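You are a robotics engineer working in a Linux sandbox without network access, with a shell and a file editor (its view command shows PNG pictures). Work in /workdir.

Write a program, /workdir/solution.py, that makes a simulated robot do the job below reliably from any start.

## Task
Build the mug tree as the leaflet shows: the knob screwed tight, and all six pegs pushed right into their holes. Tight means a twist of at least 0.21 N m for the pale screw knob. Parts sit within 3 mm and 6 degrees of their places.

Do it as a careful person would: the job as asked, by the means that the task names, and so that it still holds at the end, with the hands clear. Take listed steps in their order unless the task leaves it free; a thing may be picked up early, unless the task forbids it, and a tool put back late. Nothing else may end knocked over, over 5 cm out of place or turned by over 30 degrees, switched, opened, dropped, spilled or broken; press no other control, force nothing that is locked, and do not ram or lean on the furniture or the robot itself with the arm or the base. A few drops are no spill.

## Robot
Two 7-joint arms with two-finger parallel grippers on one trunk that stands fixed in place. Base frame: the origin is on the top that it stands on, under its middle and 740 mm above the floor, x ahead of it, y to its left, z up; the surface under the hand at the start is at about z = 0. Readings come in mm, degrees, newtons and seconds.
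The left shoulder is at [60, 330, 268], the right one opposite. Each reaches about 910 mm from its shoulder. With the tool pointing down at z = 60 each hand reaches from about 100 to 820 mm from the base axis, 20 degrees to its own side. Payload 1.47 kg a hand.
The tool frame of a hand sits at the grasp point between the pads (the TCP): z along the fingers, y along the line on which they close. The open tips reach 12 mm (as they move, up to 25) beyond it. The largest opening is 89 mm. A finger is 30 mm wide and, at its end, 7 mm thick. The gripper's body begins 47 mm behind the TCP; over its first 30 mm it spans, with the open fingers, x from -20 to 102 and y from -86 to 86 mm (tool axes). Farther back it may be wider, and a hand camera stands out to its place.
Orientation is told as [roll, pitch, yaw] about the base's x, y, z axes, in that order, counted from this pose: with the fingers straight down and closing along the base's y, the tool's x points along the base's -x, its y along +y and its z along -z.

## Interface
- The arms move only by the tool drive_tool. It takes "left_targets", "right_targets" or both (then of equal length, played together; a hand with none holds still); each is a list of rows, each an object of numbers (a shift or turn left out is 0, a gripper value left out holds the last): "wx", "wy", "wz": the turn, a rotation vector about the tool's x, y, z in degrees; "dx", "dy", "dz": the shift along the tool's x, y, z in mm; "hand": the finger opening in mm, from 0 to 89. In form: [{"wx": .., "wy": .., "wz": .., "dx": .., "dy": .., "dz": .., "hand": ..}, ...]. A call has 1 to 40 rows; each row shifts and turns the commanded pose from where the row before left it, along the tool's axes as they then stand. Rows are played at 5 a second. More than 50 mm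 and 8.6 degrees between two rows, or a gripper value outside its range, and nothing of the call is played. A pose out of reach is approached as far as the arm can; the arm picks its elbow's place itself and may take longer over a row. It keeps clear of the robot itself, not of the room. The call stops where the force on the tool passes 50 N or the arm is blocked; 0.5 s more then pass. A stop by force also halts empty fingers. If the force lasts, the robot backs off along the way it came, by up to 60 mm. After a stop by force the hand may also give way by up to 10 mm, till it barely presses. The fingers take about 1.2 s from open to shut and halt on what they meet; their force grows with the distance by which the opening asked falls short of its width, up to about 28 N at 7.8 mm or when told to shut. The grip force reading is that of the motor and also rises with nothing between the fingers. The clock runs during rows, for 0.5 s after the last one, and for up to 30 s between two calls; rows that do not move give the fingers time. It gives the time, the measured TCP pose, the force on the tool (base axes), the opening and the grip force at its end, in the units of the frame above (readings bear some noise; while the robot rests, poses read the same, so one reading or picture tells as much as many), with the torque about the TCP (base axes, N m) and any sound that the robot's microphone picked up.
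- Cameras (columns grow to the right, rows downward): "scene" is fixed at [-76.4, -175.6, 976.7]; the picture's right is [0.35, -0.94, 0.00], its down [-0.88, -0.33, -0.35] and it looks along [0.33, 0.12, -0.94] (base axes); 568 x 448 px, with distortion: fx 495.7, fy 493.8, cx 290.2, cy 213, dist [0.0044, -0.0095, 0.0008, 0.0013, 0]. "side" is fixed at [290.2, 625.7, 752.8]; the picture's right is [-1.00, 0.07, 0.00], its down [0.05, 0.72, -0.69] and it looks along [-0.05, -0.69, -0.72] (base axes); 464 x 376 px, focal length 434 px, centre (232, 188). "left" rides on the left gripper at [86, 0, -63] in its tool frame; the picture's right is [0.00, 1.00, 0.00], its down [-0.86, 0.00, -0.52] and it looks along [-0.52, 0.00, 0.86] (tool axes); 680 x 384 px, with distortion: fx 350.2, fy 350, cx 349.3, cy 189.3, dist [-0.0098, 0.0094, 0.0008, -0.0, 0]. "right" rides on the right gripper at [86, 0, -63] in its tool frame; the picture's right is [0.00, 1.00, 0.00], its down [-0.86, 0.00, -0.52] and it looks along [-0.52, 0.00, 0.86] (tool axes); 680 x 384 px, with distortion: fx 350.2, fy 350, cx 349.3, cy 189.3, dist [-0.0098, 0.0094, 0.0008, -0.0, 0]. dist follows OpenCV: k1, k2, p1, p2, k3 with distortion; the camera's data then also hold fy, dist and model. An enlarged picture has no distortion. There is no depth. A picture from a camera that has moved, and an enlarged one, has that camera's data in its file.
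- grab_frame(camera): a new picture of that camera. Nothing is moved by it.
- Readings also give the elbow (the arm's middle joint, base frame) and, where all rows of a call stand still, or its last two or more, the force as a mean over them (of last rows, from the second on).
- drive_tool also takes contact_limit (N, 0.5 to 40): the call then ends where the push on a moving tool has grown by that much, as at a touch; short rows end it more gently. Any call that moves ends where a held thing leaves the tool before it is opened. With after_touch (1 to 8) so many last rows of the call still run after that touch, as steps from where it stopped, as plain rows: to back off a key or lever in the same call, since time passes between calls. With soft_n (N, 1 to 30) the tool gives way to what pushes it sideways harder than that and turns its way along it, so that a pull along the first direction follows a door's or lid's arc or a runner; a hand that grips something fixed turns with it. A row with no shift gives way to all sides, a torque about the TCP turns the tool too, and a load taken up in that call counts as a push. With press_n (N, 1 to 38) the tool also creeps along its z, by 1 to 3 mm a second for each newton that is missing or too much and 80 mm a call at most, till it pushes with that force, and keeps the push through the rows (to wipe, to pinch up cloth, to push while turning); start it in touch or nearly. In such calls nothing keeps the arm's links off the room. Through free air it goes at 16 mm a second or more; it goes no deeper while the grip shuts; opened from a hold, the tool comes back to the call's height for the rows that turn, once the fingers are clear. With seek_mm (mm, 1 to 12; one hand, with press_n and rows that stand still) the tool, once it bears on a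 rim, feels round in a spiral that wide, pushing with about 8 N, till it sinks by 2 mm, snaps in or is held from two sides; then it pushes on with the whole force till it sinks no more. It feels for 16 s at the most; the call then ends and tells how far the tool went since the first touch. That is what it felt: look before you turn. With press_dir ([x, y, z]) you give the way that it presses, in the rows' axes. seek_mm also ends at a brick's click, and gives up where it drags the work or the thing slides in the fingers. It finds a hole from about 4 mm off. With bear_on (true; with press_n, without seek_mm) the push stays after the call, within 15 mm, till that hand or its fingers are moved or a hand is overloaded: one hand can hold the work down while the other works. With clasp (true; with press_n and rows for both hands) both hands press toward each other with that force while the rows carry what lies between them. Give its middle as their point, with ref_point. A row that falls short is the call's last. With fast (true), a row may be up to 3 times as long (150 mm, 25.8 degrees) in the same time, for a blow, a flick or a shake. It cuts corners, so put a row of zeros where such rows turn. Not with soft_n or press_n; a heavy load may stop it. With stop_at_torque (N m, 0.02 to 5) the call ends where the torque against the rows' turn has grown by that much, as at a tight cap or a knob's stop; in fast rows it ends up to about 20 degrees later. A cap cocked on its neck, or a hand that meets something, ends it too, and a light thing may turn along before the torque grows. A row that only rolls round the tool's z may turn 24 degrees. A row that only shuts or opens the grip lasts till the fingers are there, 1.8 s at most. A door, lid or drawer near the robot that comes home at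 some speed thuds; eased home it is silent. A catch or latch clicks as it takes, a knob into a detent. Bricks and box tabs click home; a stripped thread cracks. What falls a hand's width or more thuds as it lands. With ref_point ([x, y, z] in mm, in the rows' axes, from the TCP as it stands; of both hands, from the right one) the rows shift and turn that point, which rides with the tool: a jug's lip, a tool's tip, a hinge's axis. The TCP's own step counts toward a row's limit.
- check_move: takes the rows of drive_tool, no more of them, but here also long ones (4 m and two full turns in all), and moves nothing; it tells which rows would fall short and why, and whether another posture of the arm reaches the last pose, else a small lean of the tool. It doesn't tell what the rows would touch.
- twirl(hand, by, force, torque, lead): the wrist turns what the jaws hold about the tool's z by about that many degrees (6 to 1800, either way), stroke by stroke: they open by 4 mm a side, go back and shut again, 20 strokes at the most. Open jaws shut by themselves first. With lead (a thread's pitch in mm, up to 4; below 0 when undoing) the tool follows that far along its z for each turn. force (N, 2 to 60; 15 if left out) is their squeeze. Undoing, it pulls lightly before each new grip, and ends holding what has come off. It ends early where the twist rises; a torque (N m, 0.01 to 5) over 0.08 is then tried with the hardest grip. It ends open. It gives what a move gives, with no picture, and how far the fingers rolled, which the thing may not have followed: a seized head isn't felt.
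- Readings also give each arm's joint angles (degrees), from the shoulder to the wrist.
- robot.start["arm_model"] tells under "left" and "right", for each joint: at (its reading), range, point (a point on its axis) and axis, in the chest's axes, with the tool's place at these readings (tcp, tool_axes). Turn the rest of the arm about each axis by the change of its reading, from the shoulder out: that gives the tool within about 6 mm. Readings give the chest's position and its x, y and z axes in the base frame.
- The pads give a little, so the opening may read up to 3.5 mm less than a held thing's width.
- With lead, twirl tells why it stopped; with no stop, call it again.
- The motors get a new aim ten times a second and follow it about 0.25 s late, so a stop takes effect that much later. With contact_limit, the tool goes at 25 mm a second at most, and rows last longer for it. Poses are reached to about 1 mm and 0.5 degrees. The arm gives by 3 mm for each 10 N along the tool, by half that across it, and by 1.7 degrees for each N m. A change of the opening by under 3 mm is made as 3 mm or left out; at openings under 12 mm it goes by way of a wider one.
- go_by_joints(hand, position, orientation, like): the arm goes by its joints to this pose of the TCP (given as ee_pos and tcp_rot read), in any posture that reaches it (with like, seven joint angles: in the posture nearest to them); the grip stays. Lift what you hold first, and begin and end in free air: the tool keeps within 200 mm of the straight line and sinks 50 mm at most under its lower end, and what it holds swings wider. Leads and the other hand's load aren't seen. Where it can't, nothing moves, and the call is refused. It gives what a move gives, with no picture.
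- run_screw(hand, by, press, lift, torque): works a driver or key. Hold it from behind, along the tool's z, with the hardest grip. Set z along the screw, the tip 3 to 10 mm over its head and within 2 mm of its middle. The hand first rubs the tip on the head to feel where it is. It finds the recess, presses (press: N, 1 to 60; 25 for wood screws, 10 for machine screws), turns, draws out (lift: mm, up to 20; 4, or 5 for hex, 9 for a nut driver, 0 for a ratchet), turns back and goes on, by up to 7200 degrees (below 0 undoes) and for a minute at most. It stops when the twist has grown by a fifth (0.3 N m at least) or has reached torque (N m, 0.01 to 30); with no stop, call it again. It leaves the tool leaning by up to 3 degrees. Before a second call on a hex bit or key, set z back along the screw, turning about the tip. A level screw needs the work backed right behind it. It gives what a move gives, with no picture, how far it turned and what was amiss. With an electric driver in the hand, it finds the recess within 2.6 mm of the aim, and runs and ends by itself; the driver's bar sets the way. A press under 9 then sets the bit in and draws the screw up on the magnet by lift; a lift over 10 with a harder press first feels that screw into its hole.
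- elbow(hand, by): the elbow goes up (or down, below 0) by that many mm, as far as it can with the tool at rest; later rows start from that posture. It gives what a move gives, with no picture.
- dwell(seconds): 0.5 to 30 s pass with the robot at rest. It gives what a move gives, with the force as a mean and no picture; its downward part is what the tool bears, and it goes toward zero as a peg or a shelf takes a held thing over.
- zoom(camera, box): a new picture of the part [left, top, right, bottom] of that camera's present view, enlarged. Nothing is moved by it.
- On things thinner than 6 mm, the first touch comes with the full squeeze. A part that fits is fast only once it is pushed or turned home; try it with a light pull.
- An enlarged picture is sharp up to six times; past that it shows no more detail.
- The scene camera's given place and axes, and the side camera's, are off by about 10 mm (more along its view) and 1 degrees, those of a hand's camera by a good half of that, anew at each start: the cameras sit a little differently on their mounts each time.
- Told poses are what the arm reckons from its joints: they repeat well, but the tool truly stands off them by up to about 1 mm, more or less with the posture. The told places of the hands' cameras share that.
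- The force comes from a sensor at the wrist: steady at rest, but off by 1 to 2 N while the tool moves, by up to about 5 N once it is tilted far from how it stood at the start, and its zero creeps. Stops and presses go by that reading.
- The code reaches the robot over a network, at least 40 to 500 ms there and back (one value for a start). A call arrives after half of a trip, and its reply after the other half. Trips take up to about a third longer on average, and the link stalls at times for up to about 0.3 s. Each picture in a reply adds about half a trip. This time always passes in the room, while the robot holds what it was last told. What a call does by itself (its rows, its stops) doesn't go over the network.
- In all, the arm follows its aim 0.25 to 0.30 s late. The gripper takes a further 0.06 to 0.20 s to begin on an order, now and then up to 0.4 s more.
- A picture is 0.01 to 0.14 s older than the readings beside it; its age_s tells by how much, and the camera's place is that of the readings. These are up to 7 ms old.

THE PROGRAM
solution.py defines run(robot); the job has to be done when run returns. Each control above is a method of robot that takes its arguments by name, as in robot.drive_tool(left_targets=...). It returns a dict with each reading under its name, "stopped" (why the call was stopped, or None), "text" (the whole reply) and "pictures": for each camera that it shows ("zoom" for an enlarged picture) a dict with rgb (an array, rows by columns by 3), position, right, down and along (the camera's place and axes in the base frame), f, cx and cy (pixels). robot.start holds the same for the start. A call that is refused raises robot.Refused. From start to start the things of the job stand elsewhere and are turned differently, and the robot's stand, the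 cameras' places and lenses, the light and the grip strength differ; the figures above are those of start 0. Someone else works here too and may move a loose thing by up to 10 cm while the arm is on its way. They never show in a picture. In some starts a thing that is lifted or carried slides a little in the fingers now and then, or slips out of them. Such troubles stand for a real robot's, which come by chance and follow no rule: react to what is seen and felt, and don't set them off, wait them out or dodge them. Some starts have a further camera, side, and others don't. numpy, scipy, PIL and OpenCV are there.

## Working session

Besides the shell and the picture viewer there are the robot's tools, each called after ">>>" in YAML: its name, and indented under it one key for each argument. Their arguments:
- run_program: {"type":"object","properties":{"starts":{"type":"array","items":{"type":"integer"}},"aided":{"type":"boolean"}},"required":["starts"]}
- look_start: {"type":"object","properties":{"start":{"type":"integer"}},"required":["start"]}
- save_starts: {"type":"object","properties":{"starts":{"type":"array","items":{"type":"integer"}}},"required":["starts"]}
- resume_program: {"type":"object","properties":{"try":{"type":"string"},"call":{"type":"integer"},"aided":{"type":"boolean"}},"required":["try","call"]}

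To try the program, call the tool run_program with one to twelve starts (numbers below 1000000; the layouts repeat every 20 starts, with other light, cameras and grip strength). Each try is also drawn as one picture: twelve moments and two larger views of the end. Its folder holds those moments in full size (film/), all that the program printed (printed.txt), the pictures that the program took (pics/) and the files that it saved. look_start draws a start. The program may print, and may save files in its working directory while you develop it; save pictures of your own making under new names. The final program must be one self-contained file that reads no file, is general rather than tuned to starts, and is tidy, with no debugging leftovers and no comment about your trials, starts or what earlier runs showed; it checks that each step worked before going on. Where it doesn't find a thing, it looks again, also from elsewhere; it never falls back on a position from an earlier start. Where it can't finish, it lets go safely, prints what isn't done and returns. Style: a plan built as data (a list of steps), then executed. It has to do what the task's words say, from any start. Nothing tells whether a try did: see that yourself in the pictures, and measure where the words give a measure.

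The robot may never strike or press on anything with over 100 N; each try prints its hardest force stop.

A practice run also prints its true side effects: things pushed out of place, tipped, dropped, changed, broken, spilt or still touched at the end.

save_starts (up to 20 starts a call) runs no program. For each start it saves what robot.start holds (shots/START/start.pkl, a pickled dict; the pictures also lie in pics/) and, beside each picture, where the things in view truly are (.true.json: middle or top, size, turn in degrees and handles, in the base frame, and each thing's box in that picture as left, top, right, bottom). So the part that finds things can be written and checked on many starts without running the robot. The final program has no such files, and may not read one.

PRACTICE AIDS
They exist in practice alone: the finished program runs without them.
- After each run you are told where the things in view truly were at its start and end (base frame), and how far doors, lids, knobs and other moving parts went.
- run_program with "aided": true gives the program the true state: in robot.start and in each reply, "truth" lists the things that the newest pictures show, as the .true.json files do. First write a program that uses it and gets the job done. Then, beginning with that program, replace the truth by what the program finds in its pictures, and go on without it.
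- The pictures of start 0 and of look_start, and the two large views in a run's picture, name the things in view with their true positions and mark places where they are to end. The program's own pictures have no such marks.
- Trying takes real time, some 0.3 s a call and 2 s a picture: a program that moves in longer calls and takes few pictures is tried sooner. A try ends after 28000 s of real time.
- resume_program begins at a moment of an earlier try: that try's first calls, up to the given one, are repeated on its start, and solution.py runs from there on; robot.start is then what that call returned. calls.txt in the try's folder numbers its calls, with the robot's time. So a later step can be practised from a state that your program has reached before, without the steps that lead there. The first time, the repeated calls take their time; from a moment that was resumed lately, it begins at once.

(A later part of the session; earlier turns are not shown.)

```bash
cd /workdir && wc -l src/*.py && cat src/60_tree.py
```

```text
   122 src/00_head.py
   294 src/10_arm.py
   480 src/20_vision.py
   229 src/25_find.py
   149 src/30_room.py
   241 src/40_bench.py
   285 src/50_hands.py
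   438 src/60_tree.py
    42 src/70_plan.py
  2280 total


# ---------------------------------------------------------------- building

SEATS = {"lower hub": 98.0, "spacer": 148.0, "upper hub": 200.0, "collar": 250.0, "knob": 270.0}
THREAD_START, PITCH = 279.5, 1.25
TIGHT, AMPLY_TIGHT = 0.27, 0.38  # N m
PEG_DEPTH = 22.0
SCOOP = [(-7, -3), (-3, -2.8), (-1, 0), (0.5, 1.5), (6, 1), (14, 0)]  # depth and rise of a peg's end on its way in
HOLD_FORCE, FOOT_FORCE = 12.0, 20.0
TURN_STROKE, TURN_FOLLOWED = 60.0, 0.88  # the pads creep on the knob, so the tree follows only this share of a stroke
NUDGES = np.array([(0, 0), (1, 0), (-1, 0), (0, 1), (0, -1)])


def peg_frame(hub_frame, angle, depth, roll=0.0):
    """A peg whose end is this deep in a hub's hole; with no roll, its x points down."""
    mouth = hub_frame @ upright(0, angle) @ pose(hole(0.0)[0], rotation([0, 90 - HOLE_RISE, 0]))
    return mouth @ upright(-UP * depth, roll)


class Builder(Hands):
    """The steps of the leaflet. Each may be called again after trouble, and then goes on from where things are."""

    def __init__(self, robot):
        super().__init__(robot)
        self.filled = []
        self.swapped = False

    def hand_for(self, place):
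        """The arm nearer to a place, or the other one if the two have had to change roles."""
        return sorted(self.rig.arms, key=lambda arm: norm(arm.linkage.shoulder - place))[self.swapped]

    def bearing_to(self, arm):
        return bearing(arm.linkage.shoulder - self.bench.foot.place)

    # ---- parts on the rod

    def threadings(self, load, seat, yaws, sixths=0):
        """Ways to look at the rod from two sides, to slide a load down it, to screw it by sixths and to withdraw."""
        manoeuvres = []
        for yaw in yaws:
            above, *seated = (upright(self.bench.foot.place + UP * z, yaw - turn) @ inverse(load.frame)
                              for z, turn in [(ROD.height + SAG, 0)] + [(seat, 60 * k) for k in range(sixths + 1)])
            manoeuvres.append([above @ pose([0, 40, 0]), above @ pose([0, -40, 0]), above, *seated, withdrawn(seated[-1])])
        return Choices(manoeuvres, self.bench.tree)

    def thread(self, arm, seat, yaw):
        """Brings the arm's load over the rod's tip and lowers it to its seat."""
        sideways = arm.aim[:3, 1]

        def over_tip(offset):
            return upright(self.bench.foot.place + UP * ROD.height + offset, yaw) @ inverse(arm.load.frame)

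        arm.steer(over_tip(UP * 22))
        arm.steer(over_tip(UP * 11), contact_limit=8)
        for nudge in 1.5 * NUDGES @ [np.cross(sideways, UP), sideways]:
            arm.steer(over_tip(UP * 4 + nudge), contact_limit=8)
            if self.sink(arm, max(seat, ROD.height - 6), 3) < 3:
                break
            arm.move(shifted(arm.aim, UP * 8))
            self.measure_load(arm)
        else:
            arm.move(shifted(arm.aim, UP * 20))
            raise Trouble(f"the {arm.load.shape.name} misses the rod")
        for tilt in (0, 0, 2, -4, 6, -8):
            if arm.carried.place[2] < seat + 12:
                break
            if tilt:
                arm.move(turned(rotation(sideways * tilt), arm.carried.place + UP * 8) @ arm.aim)
            if self.sink(arm, seat, 10) >= 12:
                with contextlib.suppress(Misheld):
                    self.measure_load(arm)

    def sight_rod(self, arm, choices):
        """Takes the load to the rod and sees both of them from two sides. Returns the yaw that the load is to have."""
        bench = self.bench
        _, aside, above, *_ = choices.manoeuvres[self.go(arm, choices)]
        yaw = arm.load.moved(above).yaw
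        views = [self.measure_load(arm)]
        sag = ROD.height + SAG - arm.carried.place[2]
        for goal in (arm.aim, aside):
            arm.move(shifted(goal, UP * sag))
        views.append(self.measure_load(arm))
        if arm.load.shape is HUB and bench.hubs:
            arm.load = measure_holes(views[1].in_tool_frame(), arm.load, 15) or arm.load
        bench.measure_tree(views, [bench.rod, *bench.stack[-1:]], 9)
        return yaw

    @staticmethod
    def sink(arm, height, step):
        """Lowers the load a little past this height, or till it meets something. Returns how far short it is."""
        arm.move(shifted(arm.aim, UP * (height - 4 - arm.carried.place[2])), step, contact_limit=8)
        return arm.carried.place[2] - height

    def stack(self, shape, seat):
        """Slides a part down the rod; a second hub with its holes between those of the first."""
        bench = self.bench
        second_hub = shape is HUB and bench.hubs
        yaws = bench.hubs[0].yaw + np.array([60, 180, 300]) if second_hub else np.arange(0, 360, 20)
        arm = self.fetch(shape, self.free_arms, lambda _, load: self.threadings(load, seat, yaws))
        yaw = self.sight_rod(arm, self.threadings(arm.load, seat, yaws))
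        with contextlib.suppress(Slipped):  # what slips out over the rod may well land on its seat
            self.thread(arm, seat, yaw)
        arm.release(GRIPS[shape].opening)
        arm.move(withdrawn(arm.aim), 25)
        part = Thing(shape, upright(bench.foot.place + UP * seat, yaw))
        view = self.see_seated(arm, part)
        bench.stack.append(part)
        if shape is HUB:
            part.frame = upright(part.place, (bench.measure_hub(view, part, 2, 60) or part).yaw)
        if second_hub:
            self.stagger_hubs(arm)

    def see_seated(self, arm, part):
        """A view that shows the part on its seat. In doubt, the arm looks from other sides too."""
        start = arm.aim
        for turn in (0, 40, -40):
            aside = turned(rotation(UP * turn), part.place) @ start
            if turn == 0 or self.travel(arm, Choices([[aside] * 2])) is not None:
                view = self.cameras[arm].look(part.middle, 130)
                found = fit([view], [part], (2, 2, 2, 0, 0, 0), None, self.bench.tree, 3, holes=False)
                if conviction(view, part, found.agreement) > 1.15:
                    return view
        raise Lost(f"the {part.shape.name} is not on its seat")

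    def stagger_hubs(self, arm):
        """Turns the upper hub till its holes lie midway between those of the lower one."""
        bench, grip = self.bench, GRIPS[HUB]
        for _ in range(3):
            for hub in bench.hubs:
                seen = bench.measure_hub(self.cameras[arm].look(hub.middle, 85), hub, 3, 60) or hub
                hub.frame = upright(hub.place, seen.yaw)
            lower, upper = bench.hubs
            error = wrap(upper.yaw - lower.yaw - 60, 120)
            if abs(error) < 1.2:
                return
            grasp = grip.at(upper, bearing(arm.aim[:3, 2]))
            arm.steer(backed(grasp, 15))
            arm.steer(grasp, contact_limit=5)
            arm.set_fingers(0)
            turn = turned(rotation(-UP * error), upper.place)
            lifted = shifted(arm.aim, UP * 2.5)
            swing_round = [turned(rotation(-UP * part), upper.place) @ lifted for part in np.linspace(0, error, 9)]
            arm.follow(np.array([lifted, *swing_round, turn @ lifted, turn @ shifted(arm.aim, UP * 0.5)]))
            upper.frame = turn @ upper.frame
            arm.release(grip.opening)
            arm.move(withdrawn(arm.aim), 25)

    # ---- the knob

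    def start_knob(self):
        """Sets the knob on the rod's end and gives it the first turn."""
        def choices(_, load):
            return self.threadings(load, THREAD_START, np.arange(0, 360, 20), 4)

        arm = self.fetch(KNOB, self.free_arms, choices)
        free = arm.force[2]
        self.thread(arm, THREAD_START, self.sight_rod(arm, choices(arm, arm.load)))
        place, start = arm.carried.place, arm.aim
        angles = np.arange(0, arm.roll_room(1), ROW_TURN)
        arm.follow(np.array([shifted(turned(rotation(-UP * a), place) @ start, -UP * (2 + PITCH * a / 360))
                             for a in angles]), pushing=True)
        if not self.holds_fast(arm, free):
            arm.move(shifted(arm.aim, UP * 25), 10)
            raise Trouble("the knob has not caught its thread")
        height = THREAD_START - PITCH * angles[-1] / 360
        self.bench.stack.append(Thing(KNOB, upright(self.bench.foot.place + UP * height)))
        arm.release(GRIPS[KNOB].opening)
        arm.duty = "screwing"

    @staticmethod
    def holds_fast(arm, free):
        """Pulls lightly upward, and tells whether the load resists; `free` is the upward force in free air."""
        for _ in range(6):
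            arm.move(shifted(arm.aim, UP * 2), pushing=True)
            if free - arm.force[2] > 3:
                arm.move(shifted(arm.aim, -UP * 2), pushing=True)
                return True
        return False

    def arm_on(self, duty):
        return next((arm for arm in self.rig.arms if arm.duty == duty), None)

    def over_knob(self, arm):
        """Sees where the knob is, and returns the grasp of it that keeps the hand's turn."""
        knob = self.bench.stack[-1]
        self.bench.measure_tree([self.cameras[arm].look(knob.middle, 120)], self.bench.stack[-3:], 8)
        return GRIPS[KNOB].at(knob, bearing(-arm.aim[:3, 0]))

    def reach_for_knob(self, arm, duty):
        """Brings the open fingers round the knob, with the camera on the side away from the other arm."""
        knob, yaws = self.bench.stack[-1], np.arange(0, 360, 15)
        grasps = [GRIPS[KNOB].at(knob, yaw) for yaw in yaws]
        manoeuvres = [[backed(grasp, 65), grasp, grasp @ upright(0, -TURN_STROKE), grasp] for grasp in grasps]
        costs = 0.25 * np.maximum(np.abs(wrap(yaws - self.bearing_to(self.rig.other(arm)))) - 50, 0)
        self.go(arm, Choices(manoeuvres, [self.bench.rod, *self.bench.stack[-2:]], costs), GRIPS[KNOB].opening)
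        grasp = self.over_knob(arm)
        arm.steer(backed(grasp, 42))
        if arm.steer(grasp, contact_limit=5) and not arm.is_at(grasp):
            arm.move(backed(arm.aim, 65))
            raise Lost("something is in the way to the knob")
        arm.duty = duty

    def press_foot(self, arm):
        """Holds the foot down with both fingertips on its disc."""
        foot = self.bench.foot
        presses = [pose_with([15 * np.sign(lean), 0, fingertip_reach(60)],
                             foot.place + heading(side) * 58 + UP * 19, attitude(side + 180 * (lean > 0), lean))
                   for lean in (35, 43, -56, -68) for side in range(0, 360, 15)]
        manoeuvres = [[backed(shifted(press, UP * 12), 70), shifted(press, UP * 12), press] for press in presses]
        _, above, press = manoeuvres[self.go(arm, Choices(manoeuvres, [foot]), 60)]
        arm.steer(above, contact_limit=5)
        touched = arm.steer(shifted(press, -UP * 6), 4, contact_limit=4)
        arm.duty = "pressing"
        if not touched or not arm.is_at(press, 7, 4):
            self.stand_off(arm)
            raise Lost("the foot is not under the fingers")
        arm.bear_down(FOOT_FORCE)

    def stand_off(self, arm):
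        """Ends the arm's duty at the tree and takes it off."""
        if arm.duty == "pressing":
            arm.move(shifted(arm.aim, UP * 18), 10)
        elif arm.duty in ("screwing", "holding"):
            arm.set_fingers(GRIPS[KNOB].opening)
        else:
            return
        arm.duty = None
        arm.move(backed(arm.aim, 70))

    def tighten_knob(self):
        """Runs the knob down stroke by stroke while the other hand holds the foot, and twists it tight."""
        knob, arm = self.bench.stack[-1], self.arm_on("screwing")
        if arm is None:
            arm = self.hand_for(knob.place)
            self.reach_for_knob(arm, "screwing")
        arm.steer(self.over_knob(arm))
        self.press_foot(self.rig.other(arm))
        for _ in range(12):
            arm.roll(-arm.roll_room(-1), 44)
            before, room = arm.aim[2, 3], arm.roll_room(1)
            stopped = arm.roll(room, 0, lead=PITCH, stop_at_torque=0.12)
            height = max(knob.place[2] + arm.aim[2, 3] - before, SEATS["knob"])
            knob.frame = upright(self.bench.foot.place + UP * height)
            if stopped and "torque" in stopped and self.twist(arm) >= TIGHT:
                knob.frame = upright(self.bench.foot.place + UP * SEATS["knob"])
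                self.stand_off(arm)
                self.stand_off(self.rig.other(arm))
                self.swapped = False
                return
        raise Trouble("the knob does not get tight")

    @staticmethod
    def twist(arm):
        """Takes a new grip and turns by little steps till the twist is ample or the pads slip. Returns the twist."""
        arm.roll(-min(90, arm.roll_room(-1)), 44)
        zero, most = arm.twist, 0.0
        for _ in range(9):
            arm.roll(6, 0, 2.5, pushing=True)
            most = max(most, arm.twist - zero)
            if most > AMPLY_TIGHT:
                break
        return most

    # ---- pegs

    def insertions(self, load, hub_frames, angles, costs):
        """Ways to bring a peg into any of these holes; best with the fingers over and under it."""
        load = load.facing_camera()
        end_in_sight = load.axis[2] < -0.6 and load.axis[0] < 0.25
        rolls = np.array([90, -90, 70, -70, 110, -110, 45, -45, 0] if end_in_sight else [])
        manoeuvres = [[peg_frame(frame, angle, depth, roll) @ inverse(load.frame) for depth in (-52, PEG_DEPTH, -55)]
                      for frame, angle in zip(hub_frames, angles) for roll in rolls]
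        return Choices(manoeuvres, self.bench.stack[:-1], np.add.outer(costs, np.abs(np.abs(rolls) - 90) / 10).ravel())

    def present_hole(self, arm, hub, load):
        """Has the other hand turn the tree till a free hole of this hub is in the arm's reach, and hold it."""
        bench, holder = self.bench, self.rig.other(arm)
        fresh = holder.duty != "holding"
        if fresh:
            self.reach_for_knob(holder, "holding")
            self.shift_tree(holder, bench.roomier())
        options = [(angle, turn) for angle in HOLE_BEARINGS if (hub, angle) not in self.filled
                   for turn in range(0, 300, 20) if abs(wrap(hub.yaw + angle - turn - self.bearing_to(arm))) < 80]
        angles, turns = np.array(options).T
        frames = [hub.frame @ upright(0, -turn) for turn in turns]
        choices = self.insertions(load, frames, angles, 2 * (turns > 0) + turns / 30)
        routes = Planner(arm, bench, GRIPS[PEG].width, load).routes(choices, away=bench.pegs)
        if not routes:
            raise NoWay("no hole can be reached")
        angle, turn = options[routes[0].choice * len(options) // len(choices.manoeuvres)]
        if turn or fresh:
            self.turn_tree(holder, turn)
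        return angle

    def shift_tree(self, arm, shift):
        """Carries the tree this far by its knob, just clear of the table."""
        if norm(shift) > 0:
            start = arm.aim
            arm.set_fingers(0)
            arm.move(shifted(start, UP * 6), 3)
            arm.move(shifted(start, UP * 6 + shift), 6, contact_limit=8)
            arm.move(shifted(arm.aim, -UP * 6), 3, pushing=True)
            self.bench.move_tree(pose((arm.pose[:3, 3] - start[:3, 3]) * [1, 1, 0]))

    def turn_tree(self, arm, angle):
        """Turns the tree on the table by its knob, the way that tightens it, and then holds it down."""
        bench, other = self.bench, self.rig.other(arm)
        if Obstacles([(*bench.foot.place[:2], 112, 110, 450)]).gap(other.balls()).min() < 5:
            self.park(other)
        arm.set_fingers(GRIPS[KNOB].opening)
        arm.steer(self.over_knob(arm))
        strokes = int(np.ceil(angle / TURN_FOLLOWED / TURN_STROKE))
        for _ in range(strokes):
            arm.roll(-angle / TURN_FOLLOWED / strokes, 46)
            arm.roll(angle / TURN_FOLLOWED / strokes, 0, 8)
        bench.move_tree(turned(rotation(-UP * angle), bench.foot.place))
        if strokes and bench.pegs:
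            bench.measure_turn(self.cameras[arm].look())
        if abs(arm.set_fingers(0) - GRIPS[KNOB].width) > 4:
            raise Lost("the knob is not in the fingers")
        arm.bear_down(HOLD_FORCE)

    def take_peg(self, hub):
        """Gets a peg into one hand and a free hole of this hub into its reach. Returns the arm and the hole."""
        arm = self.carrier(PEG)
        if arm:
            return arm, self.present_hole(arm, hub, arm.load)
        pegs = [thing for thing in self.bench.loose if thing.shape is PEG]
        if not pegs:
            raise Lost("no peg is to be seen")
        arm = self.hand_for(np.mean([peg.place for peg in pegs], 0))
        self.stand_off(arm)
        if arm.crooked:
            self.park(arm)
        lean = 0 if any(peg.upright for peg in pegs) else -42
        model = Thing(PEG, standing(PEG) if lean == 0 else lying(PEG, 0))
        angle = self.present_hole(arm, hub, model.moved(inverse(GRIPS[PEG].at(model, 0, lean))))
        return self.fetch(PEG, [arm], lambda _, load: self.insertions(load, [hub.frame], [angle], [0])), angle

    def sight_hole(self, arm, hub, angle, shift, turn):
        """Sees the hub past the peg in the fingers, and returns its frame. The tree is taken to go with it."""
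        view = self.cameras[arm].look(apply(hub.frame, heading(angle) * 15 + UP * 25), 80)
        seen = self.bench.measure_hub(view, hub, shift, turn, [arm.carried])
        if seen is None:
            raise Lost("the hole is not to be seen")
        level = np.array([1, 1, 0])
        self.bench.move_tree(upright(seen.place * level, seen.yaw) @ inverse(upright(hub.place * level, hub.yaw)))
        return seen.frame

    @staticmethod
    def push_in(arm, mouth, roll):
        """Scoops the peg's end into the hole that has this frame and pushes it home. Returns whether it got there."""
        def depth():
            return (mouth[:3, 3] - arm.carried.place) @ axis

        axis = mouth[:3, 2]
        path = np.array([mouth @ upright([-rise, 0, -deep], roll) @ inverse(arm.load.frame) for deep, rise in SCOOP])
        arm.steer(path[0], 10)
        free = arm.force
        arm.follow(resample(arm.aim, arm.aim @ inverse(arm.pose) @ path, 1.5), contact_limit=7, pushing=True)
        for beyond in (3.5, 6.5) if depth() > 4 else ():
            stopped = arm.move(shifted(arm.aim, -axis * (PEG_DEPTH + beyond - depth())), 3, contact_limit=13, pushing=True)
            if (stopped or (arm.force - free) @ axis > 3) and -3 < depth() - PEG_DEPTH < 5:
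                return True
        arm.move(shifted(arm.aim, axis * (30 + depth())), 8)
        return False

    def fit_peg(self, level):
        """Takes a peg and pushes it right into a free hole of the lower (0) or the upper (1) hub."""
        hub = self.bench.hubs[level]
        arm, angle = self.take_peg(hub)
        arm.load = arm.load.facing_camera()
        choices = self.insertions(arm.load, [hub.frame], [angle], [0])
        start = choices.manoeuvres[self.go(arm, choices)][0] @ arm.load.frame
        roll = bearing((inverse(peg_frame(hub.frame, angle, 0)) @ start)[:3, 0])
        for nudge in NUDGES:
            self.measure_load(arm, 100)
            lined_up = peg_frame(self.sight_hole(arm, hub, angle, 8, 60), angle, -22, roll) @ inverse(arm.load.frame)
            if not arm.is_at(lined_up, 60, 15):
                raise Misjudged("the peg and its hole are far out of line")
            arm.steer(lined_up, 10)
            self.measure_load(arm, 100)
            seen = self.sight_hole(arm, hub, angle, 2, 4)
            if self.push_in(arm, peg_frame(seen, angle, 0) @ pose([*nudge, 0]), roll):
                break
        else:
            raise Trouble("the peg does not go into its hole")
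        arm.release(GRIPS[PEG].opening)
        arm.move(backed(arm.aim, 75), 20)
        peg = Thing(PEG, peg_frame(seen, angle, PEG_DEPTH))
        proud = self.bench.measure_seated_peg(self.cameras[arm].look(apply(peg.frame, UP * 50), 110), peg)
        if proud is None:
            raise Lost("the peg is not in its hole")
        self.bench.pegs.append(peg)
        self.filled.append((hub, angle))
        if proud > 3:
            self.press_head(arm, peg, proud)

    @staticmethod
    def press_head(arm, peg, proud):
        """Presses on the head of a peg that stands proud, with the shut fingertips."""
        start = arm.aim
        home = pose_with(UP * fingertip_reach(0), apply(peg.frame, UP * PEG.height), start[:3, :3])
        arm.move(shifted(home, peg.axis * (proud + 15)))
        arm.set_fingers(0)
        arm.steer(shifted(home, -peg.axis * 6), 3, contact_limit=15)
        arm.move(shifted(home, peg.axis * 25), 10)

    # ---- trouble and the end

    def recover(self, troubles):
        """Gets ready to try a step again after these troubles."""
        trouble = troubles[-1]
        again = sum(type(other) is type(trouble) for other in troubles) > 1
        if isinstance(trouble, Misjudged):
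            return
        for arm in self.rig.arms:
            self.stand_off(arm)
        if isinstance(trouble, NoWay):
            self.swapped ^= len(self.bench.stack) == 5
        if isinstance(trouble, Misheld) or again and not isinstance(trouble, Lost):
            self.empty_hands()
        if isinstance(trouble, Lost) or again and isinstance(trouble, NoWay):
            self.survey()

    def empty_hands(self):
        for arm in self.rig.arms:
            if arm.load:
                self.set_down(arm, self.stands(arm.carried))

    def withdraw(self):
        """Lets go of the tree, sets down what is still held, and takes both hands away."""
        for arm in self.rig.arms:
            self.stand_off(arm)
        self.empty_hands()
        for arm in self.rig.arms:
            self.park(arm)
```

```bash
cd /workdir && cat src/00_head.py src/10_arm.py
```

```text
"""Builds the mug tree: hub, spacer, hub, collar and knob on the rod, then six pegs.

Lengths are in mm, angles in degrees, poses are 4 x 4 matrices in the base frame.
"""
import contextlib
import copy
import itertools
from dataclasses import dataclass, field
from functools import cached_property

import cv2
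import numpy as np
from scipy.spatial.transform import Rotation


class Trouble(Exception):
    """A step did not go as planned."""


class Lost(Trouble):
    """Something is not where it was thought to be."""


class Slipped(Lost):
    """A part has left the fingers."""


class Misjudged(Trouble):
    """Seen from near, a thing is turned otherwise than was planned for."""


class Misheld(Trouble):
    """A part has shifted in the fingers past telling how."""


class NoWay(Trouble):
    """An arm cannot get to where it is needed."""


# ---------------------------------------------------------------- geometry

UP = np.array([0.0, 0.0, 1.0])
FINGERS_DOWN = np.diag([-1.0, 1.0, -1.0])


def norm(v):
    return np.linalg.norm(v, axis=-1)


def unit(v):
    v = np.asarray(v, float)
    return v / (norm(v)[..., None] + 1e-12)


def wrap(angle, period=360.0):
    return (angle + period / 2) % period - period / 2


def bearing(v):
    return np.degrees(np.arctan2(v[..., 1], v[..., 0]))


def heading(angle, rise=0.0):
    """The unit vector with this bearing and this rise over the horizontal."""
    a, r = np.radians(angle), np.radians(rise)
    return np.stack([np.cos(a) * np.cos(r), np.sin(a) * np.cos(r), np.sin(r) + 0 * a], -1)


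def angle_between(a, b):
    return np.degrees(np.arccos(np.clip(np.sum(unit(a) * unit(b), -1), -1, 1)))


def rotation(vector):
    """Matrices of rotation vectors."""
    vector = np.asarray(vector, float)
    matrices = Rotation.from_rotvec(vector.reshape(-1, 3), degrees=True).as_matrix()
    return matrices.reshape(vector.shape[:-1] + (3, 3))


def rotation_vector(R):
    return Rotation.from_matrix(R.reshape(-1, 3, 3)).as_rotvec(degrees=True).reshape(R.shape[:-2] + (3,))


def attitude(yaw, lean=0.0):
    """Fingers down, leaning with the camera's side low (lean > 0), then turned by yaw."""
    return rotation(UP * yaw) @ rotation([0.0, -lean, 0.0]) @ FINGERS_DOWN


def pose(position, R=np.eye(3)):
    T = np.eye(4)
    T[:3, :3], T[:3, 3] = R, position
    return T


def pose_with(point, at, R):
    """The pose of orientation R that has the tool's `point` at `at`."""
    return pose(np.asarray(at, float) - R @ np.asarray(point, float), R)


def apply(T, points):
    return np.asarray(points, float) @ T[:3, :3].T + T[:3, 3]


def shifted(T, shift):
    return pose(T[:3, 3] + shift, T[:3, :3])


def backed(T, distance):
    return shifted(T, -distance * T[:3, 2])


def turned(R, centre):
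    """The motion that rotates by R about a point."""
    return pose(centre - R @ centre, R)


def upright(position, yaw=0.0):
    return pose(position, rotation(UP * yaw))


def inverse(T):
    return np.linalg.inv(T)


# ---------------------------------------------------------------- arms

ROW_SHIFT, ROW_TURN, ROWS_A_CALL = 45.0, 8.0, 40
WIDE_OPEN, EMPTY = 89.0, 4.0
STRAIGHT_ELBOW = 24.0
CAMERA_PLACE = np.array([86.0, 0.0, -63.0])
CAMERA_AXES = rotation([0.0, -31.218, 0.0]) @ rotation(UP * 90)
LINK_BALLS = np.array([  # a hinge joint (origin and y), a roll joint (z), then x, y, z and the radius
    (1, 2, 0, 0, 0, 64), (1, 2, 0, 68, 5, 60), (1, 2, 0, 66, 108, 64), (1, 2, 0, 0, 125, 56), (3, 2, -52, 0, -80, 54),
    (3, 2, -8, 32, -6, 58), (3, 4, 0, -68, 0, 60), (3, 4, -66, -66, 68, 62), (3, 4, -78, 0, 85, 56),
    (3, 4, -78, 0, 165, 52), (5, 4, 0, -18, -105, 52), (5, 4, 0, -48, -18, 58), (5, 6, 0, 0, 0, 56),
    (5, 6, -62, 0, -2, 58)], float)


def fingertip_reach(opening):
    """How far the fingertips stand beyond the TCP; they swing on links of 55 mm."""
    return np.sqrt(55.0 ** 2 - (opening / 2 - 8.93) ** 2) - 31.5


def hand_balls(opening):
    """Balls (x, y, z, radius in the tool frame) that cover a hand."""
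    half, tip = opening / 2, fingertip_reach(opening)
    balls = [(86, 0, -63, 24), (52, 0, -78, 14), (0, 0, -68, 21), (0, 0, -140, 44), (0, 0, -185, 48), (0, 0, -245, 58)]
    for s in (-1, 1):
        balls += [(x, s * (half + 3.5), tip - 4, 4.5) for x in (-11, 0, 11)]
        balls += [(x, s * (half + 6), tip - 21, 8) for x in (-7, 7)]
        balls += [(0, s * (half + 12), tip - 40, 15), (0, s * (half + 25), tip - 60, 17),
                  (0, s * 32, -68, 21), (0, s * 18, -103, 37)]
    return np.array(balls, float)


def line(start, goal, count):
    """Poses along the straight way from start to goal, without the start."""
    s = np.arange(1, count + 1)[:, None] / count
    path = np.tile(np.eye(4), (count, 1, 1))
    path[:, :3, 3] = start[:3, 3] + s * (goal[:3, 3] - start[:3, 3])
    path[:, :3, :3] = rotation(s * rotation_vector(goal[:3, :3] @ start[:3, :3].T)) @ start[:3, :3]
    return path


def lengths(start, path):
    """The shift and the turn of each step of a path."""
    before = np.concatenate([start[None], path[:-1]])
    turn = rotation_vector(path[:, :3, :3] @ before[:, :3, :3].transpose(0, 2, 1))
    return norm(path[:, :3, 3] - before[:, :3, 3]), norm(turn)


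def resample(start, path, step=ROW_SHIFT, turn=ROW_TURN):
    """The same way in steps of at most this size, with a gentle start and end."""
    shifts, turns = lengths(start, path)
    run = np.r_[0, np.cumsum(np.maximum(shifts / step, turns / turn) + 1e-9)]
    ease = min(0.3, run[-1] / 2) if run[-1] * np.max(step) > 30 else 0.0
    marks = np.linspace(ease, run[-1] - ease, int(np.ceil(run[-1] - 2 * ease)) + 1)
    marks = np.r_[marks, run[-1]] if ease else marks[1:]
    poses = np.concatenate([start[None], path])
    index = np.clip(np.searchsorted(run, marks) - 1, 0, len(path) - 1)
    s = ((marks - run[index]) / (run[index + 1] - run[index]))[:, None]
    a, b = poses[index], poses[index + 1]
    out = a.copy()
    out[:, :3, 3] += s * (b[:, :3, 3] - a[:, :3, 3])
    out[:, :3, :3] = rotation(s * rotation_vector(b[:, :3, :3] @ a[:, :3, :3].transpose(0, 2, 1))) @ a[:, :3, :3]
    return out


def rows_for(start, path, opening=None):
    """A path as rows of drive_tool."""
    rows = []
    for before, after in zip([start, *path], path):
        step = inverse(before) @ after
        values = np.r_[step[:3, 3], rotation_vector(step[:3, :3])]
        rows.append({key: round(float(v), 4) for key, v in zip(("dx", "dy", "dz", "wx", "wy", "wz"), values)})
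        if opening is not None:
            rows[-1]["hand"] = float(opening)
    return rows


class Linkage:
    """The joints of one arm. Works on many postures at once."""

    def __init__(self, start, side):
        model = start["arm_model"][side]
        chest = pose(start["chest position"], np.array(start["chest axes"]).T)
        self.zero = np.array(model["at"])
        self.low, self.high = np.array(model["range"], float).T
        self.points = apply(chest, model["point"])
        self.axes = unit(np.array(model["axis"]) @ chest[:3, :3].T)
        self.tool = chest @ pose(model["tcp"], np.array(model["tool_axes"]).T)
        self.shoulder = self.points[1]
        self.skew = np.cross(np.eye(3), self.axes[:, None])

    def forward(self, joints):
        """The tool's poses, and a point on each joint's axis and its direction."""
        angle = np.radians(joints - self.zero)[..., None, None]
        turns = np.eye(3) + np.sin(angle) * self.skew + (1 - np.cos(angle)) * (self.skew @ self.skew)
        R, t = np.tile(np.eye(3), (len(joints), 1, 1)), np.zeros((len(joints), 3))
        points, axes = np.empty((2, len(joints), 7, 3))
        for i in range(7):
            points[:, i], axes[:, i] = R @ self.points[i] + t, R @ self.axes[i]
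            R = R @ turns[:, i]
            t = points[:, i] - R @ self.points[i]
        T = np.tile(np.eye(4), (len(joints), 1, 1))
        T[:, :3, :3], T[:, :3, 3] = R @ self.tool[:3, :3], R @ self.tool[:3, 3] + t
        return T, points, axes

    def follow(self, joints, paths):
        """The postures along paths, by least joint motion as the robot does it, and how far each falls short."""
        joints = np.tile(np.asarray(joints, float), (len(paths), 1))
        joints[:, 3] = np.maximum(joints[:, 3], STRAIGHT_ELBOW + 4)
        postures, short = [], []
        for goal in paths.transpose(1, 0, 2, 3):
            for _ in range(3):
                T, points, axes = self.forward(joints)
                turn = np.radians(rotation_vector(goal[:, :3, :3] @ T[:, :3, :3].transpose(0, 2, 1)))
                error = np.c_[(goal[:, :3, 3] - T[:, :3, 3]) / 300, turn]
                J = np.concatenate([np.cross(axes, T[:, None, :3, 3] - points) / 300, axes], -1)
                step = J @ np.linalg.solve(J.transpose(0, 2, 1) @ J + 1e-4 * np.eye(6), error[..., None])
                step = np.degrees(step[..., 0])
                joints = np.clip(joints + step / np.maximum(norm(step)[:, None] / 30, 1), self.low, self.high)
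            postures.append(joints)
            short.append(300 * norm(error))
        return np.stack(postures, 1), np.stack(short, 1)

    def slack(self, joints):
        """How far the joint that is nearest to an end of its range is from it."""
        return np.minimum(np.minimum(joints - self.low, self.high - joints).min(-1), joints[..., 3] - STRAIGHT_ELBOW)

    def balls(self, joints):
        """Balls that cover the arm from the shoulder to the wrist. The left arm is the right one's mirror image."""
        _, points, axes = self.forward(joints)
        hinge, roll = LINK_BALLS[:, :2].T.astype(int)
        y, z = (axes[:, joint] * np.sign(self.axes[0, 2]) for joint in (hinge, roll))
        frames = np.stack([np.cross(axes[:, hinge], z), y, z], 2)
        centres = points[:, hinge] + np.einsum("nkij,ki->nkj", frames, LINK_BALLS[:, 2:5])
        return np.concatenate([centres, np.broadcast_to(LINK_BALLS[:, 5:], centres.shape[:2] + (1,))], -1)


class Arm:
    """One arm: its readings, the pose it was last told to take, and its moves.

    `load` is the thing in its fingers, in the tool frame. `duty` tells what keeps it where it is, if anything.
    """

    def __init__(self, rig, side):
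        self.rig, self.side = rig, side
        self.linkage = Linkage(rig.robot.start, side)
        self.aim = self.pose
        self.load = self.duty = None

    def reading(self, name):
        return np.array(self.rig.readings[f"{self.side}_{name}"], float)

    @property
    def pose(self):
        R = Rotation.from_euler("xyz", self.reading("tcp_rot"), degrees=True).as_matrix()
        return pose(self.reading("ee_pos"), R @ FINGERS_DOWN)

    @property
    def joints(self):
        return self.reading("joint angles")

    @property
    def opening(self):
        return float(self.reading("opening"))

    @property
    def force(self):
        return self.reading("contact_force")

    @property
    def twist(self):
        return -float(self.reading("ft_torque") @ self.pose[:3, 2])

    @property
    def carried(self):
        """The load in the base frame."""
        return self.load.moved(self.pose)

    def balls(self):
        """Balls that cover the arm, the hand and its load as they stand."""
        hand = np.concatenate([hand_balls(self.opening)] + ([self.load.balls()] if self.load else []))
        return np.r_[np.c_[apply(self.pose, hand[:, :3]), hand[:, 3]], self.linkage.balls(self.joints[None])[0]]

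    def drive(self, rows, **options):
        """Plays rows, and makes sure that the load is still there. Returns the robot's reply."""
        opening = self.opening
        reply = self.rig.call("drive_tool", **{f"{self.side}_targets": rows}, **options)
        if self.load and self.opening < max(opening - 3, EMPTY):
            self.rig.call("dwell", seconds=1.0)
            if self.opening < EMPTY:
                name, self.load, self.aim = self.load.shape.name, None, self.pose
                raise Slipped(f"the {name} slipped out of the fingers")
        return reply

    def follow(self, path, opening=None, pushing=False, **options):
        """Drives along poses. Returns why the robot stopped short, or None.

        A tool that is `pushing` is meant to stand off its aim.
        """
        for first in range(0, len(path), ROWS_A_CALL):
            part = path[first:first + ROWS_A_CALL]
            reply = self.drive(rows_for(self.aim, part, opening), **options)
            if not (pushing or reply["stopped"] or self.is_at(part[-1])):  # the arm may only be late
                self.rig.call("dwell", seconds=1.5)
            on_course = pushing or self.is_at(part[-1])
            self.aim = part[-1] if on_course and not reply["stopped"] else self.pose
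            if reply["stopped"]:
                return reply["stopped"]
        return None

    def is_at(self, T, shift=4.0, turn=2.0):
        return bool((np.ravel(lengths(self.pose, T[None])) < (shift, turn)).all())

    def move(self, goal, step=ROW_SHIFT, **options):
        return self.follow(resample(self.aim, goal[None], step), **options)

    def steer(self, goal, step=ROW_SHIFT, **options):
        """Moves by as much as the measured pose is off the goal, which makes up for friction in the joints."""
        return self.move(goal @ inverse(self.pose) @ self.aim, step, **options)

    def roll(self, angle, opening, step=23.5, lead=0.0, **options):
        """Sets the fingers, then turns about the tool's z, going along it by `lead` for each full turn."""
        parts = np.linspace(0, angle, int(np.ceil(abs(angle) / step)) + 1)
        return self.follow(np.array([self.aim @ upright(UP * lead * a / 360, a) for a in parts]), opening, **options)

    def roll_room(self, way):
        """How far the tool can still roll that way (+1 or -1) before the wrist nears its end."""
        path = np.array([self.aim @ upright(0, way * angle) for angle in range(0, 361, 10)])
        wrist = np.abs(self.linkage.follow(self.joints, path[None])[0][0, :, 6])
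        beyond = (wrist[1:] > self.linkage.high[6] - 12) & (np.diff(wrist) >= 0)
        return 10.0 * np.argmax(np.r_[beyond, True])

    def rest(self, rows=3):
        """Stands still, which gives the force as a mean."""
        self.follow(np.array([self.aim] * rows), pushing=True)
        return self.force

    def set_fingers(self, opening):
        self.follow(self.aim[None], opening, pushing=True)
        return self.opening

    def release(self, opening):
        self.load = self.duty = None
        self.set_fingers(opening)

    def bear_down(self, force):
        """Presses straight down, and goes on doing so while the other hand works."""
        self.drive([{"dz": 0.0}] * 2, press_n=force, press_dir=(-self.pose[2, :3]).tolist(), bear_on=True)
        self.aim = self.pose

    @property
    def crooked(self):
        """Whether the elbow has wandered far to one side, as it does over many moves."""
        return abs(self.joints[2]) > 25

    def straighten(self):
        """Brings a crooked arm back to a plain posture at the same pose. Needs free air round it."""
        if self.crooked and not self.load:
            plain = np.array([0, -35, 0, 120, 0, 90, self.joints[6]])
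            start = self.linkage.forward(plain[None])[0][0]
            like = self.linkage.follow(plain, line(start, self.aim, 12)[None])[0][0, -1]
            with contextlib.suppress(Trouble):
                self.rig.call("go_by_joints", hand=self.side, position=self.reading("ee_pos").tolist(),
                              orientation=self.reading("tcp_rot").tolist(), like=like.tolist())
            self.aim = self.pose

    def can_follow(self, path):
        """Asks the robot itself, which knows its own body best."""
        rows = rows_for(self.aim, resample(self.aim, path, 100, 20)[:ROWS_A_CALL])
        try:
            return "would fall short" not in self.rig.robot.check_move(**{f"{self.side}_targets": rows})["text"]
        except self.rig.robot.Refused:
            return True


class Rig:
    """The robot with its newest readings."""

    def __init__(self, robot):
        self.robot = robot
        self.readings = dict(robot.start)
        self.arms = [Arm(self, side) for side in ("left", "right")]

    def call(self, control, **arguments):
        try:
            reply = getattr(self.robot, control)(**arguments)
        except self.robot.Refused as refusal:
            raise Trouble(f"{control} was refused: {refusal}") from refusal
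        self.readings.update(reply)
        return reply

    def other(self, arm):
        return self.arms[arm is self.arms[0]]
```

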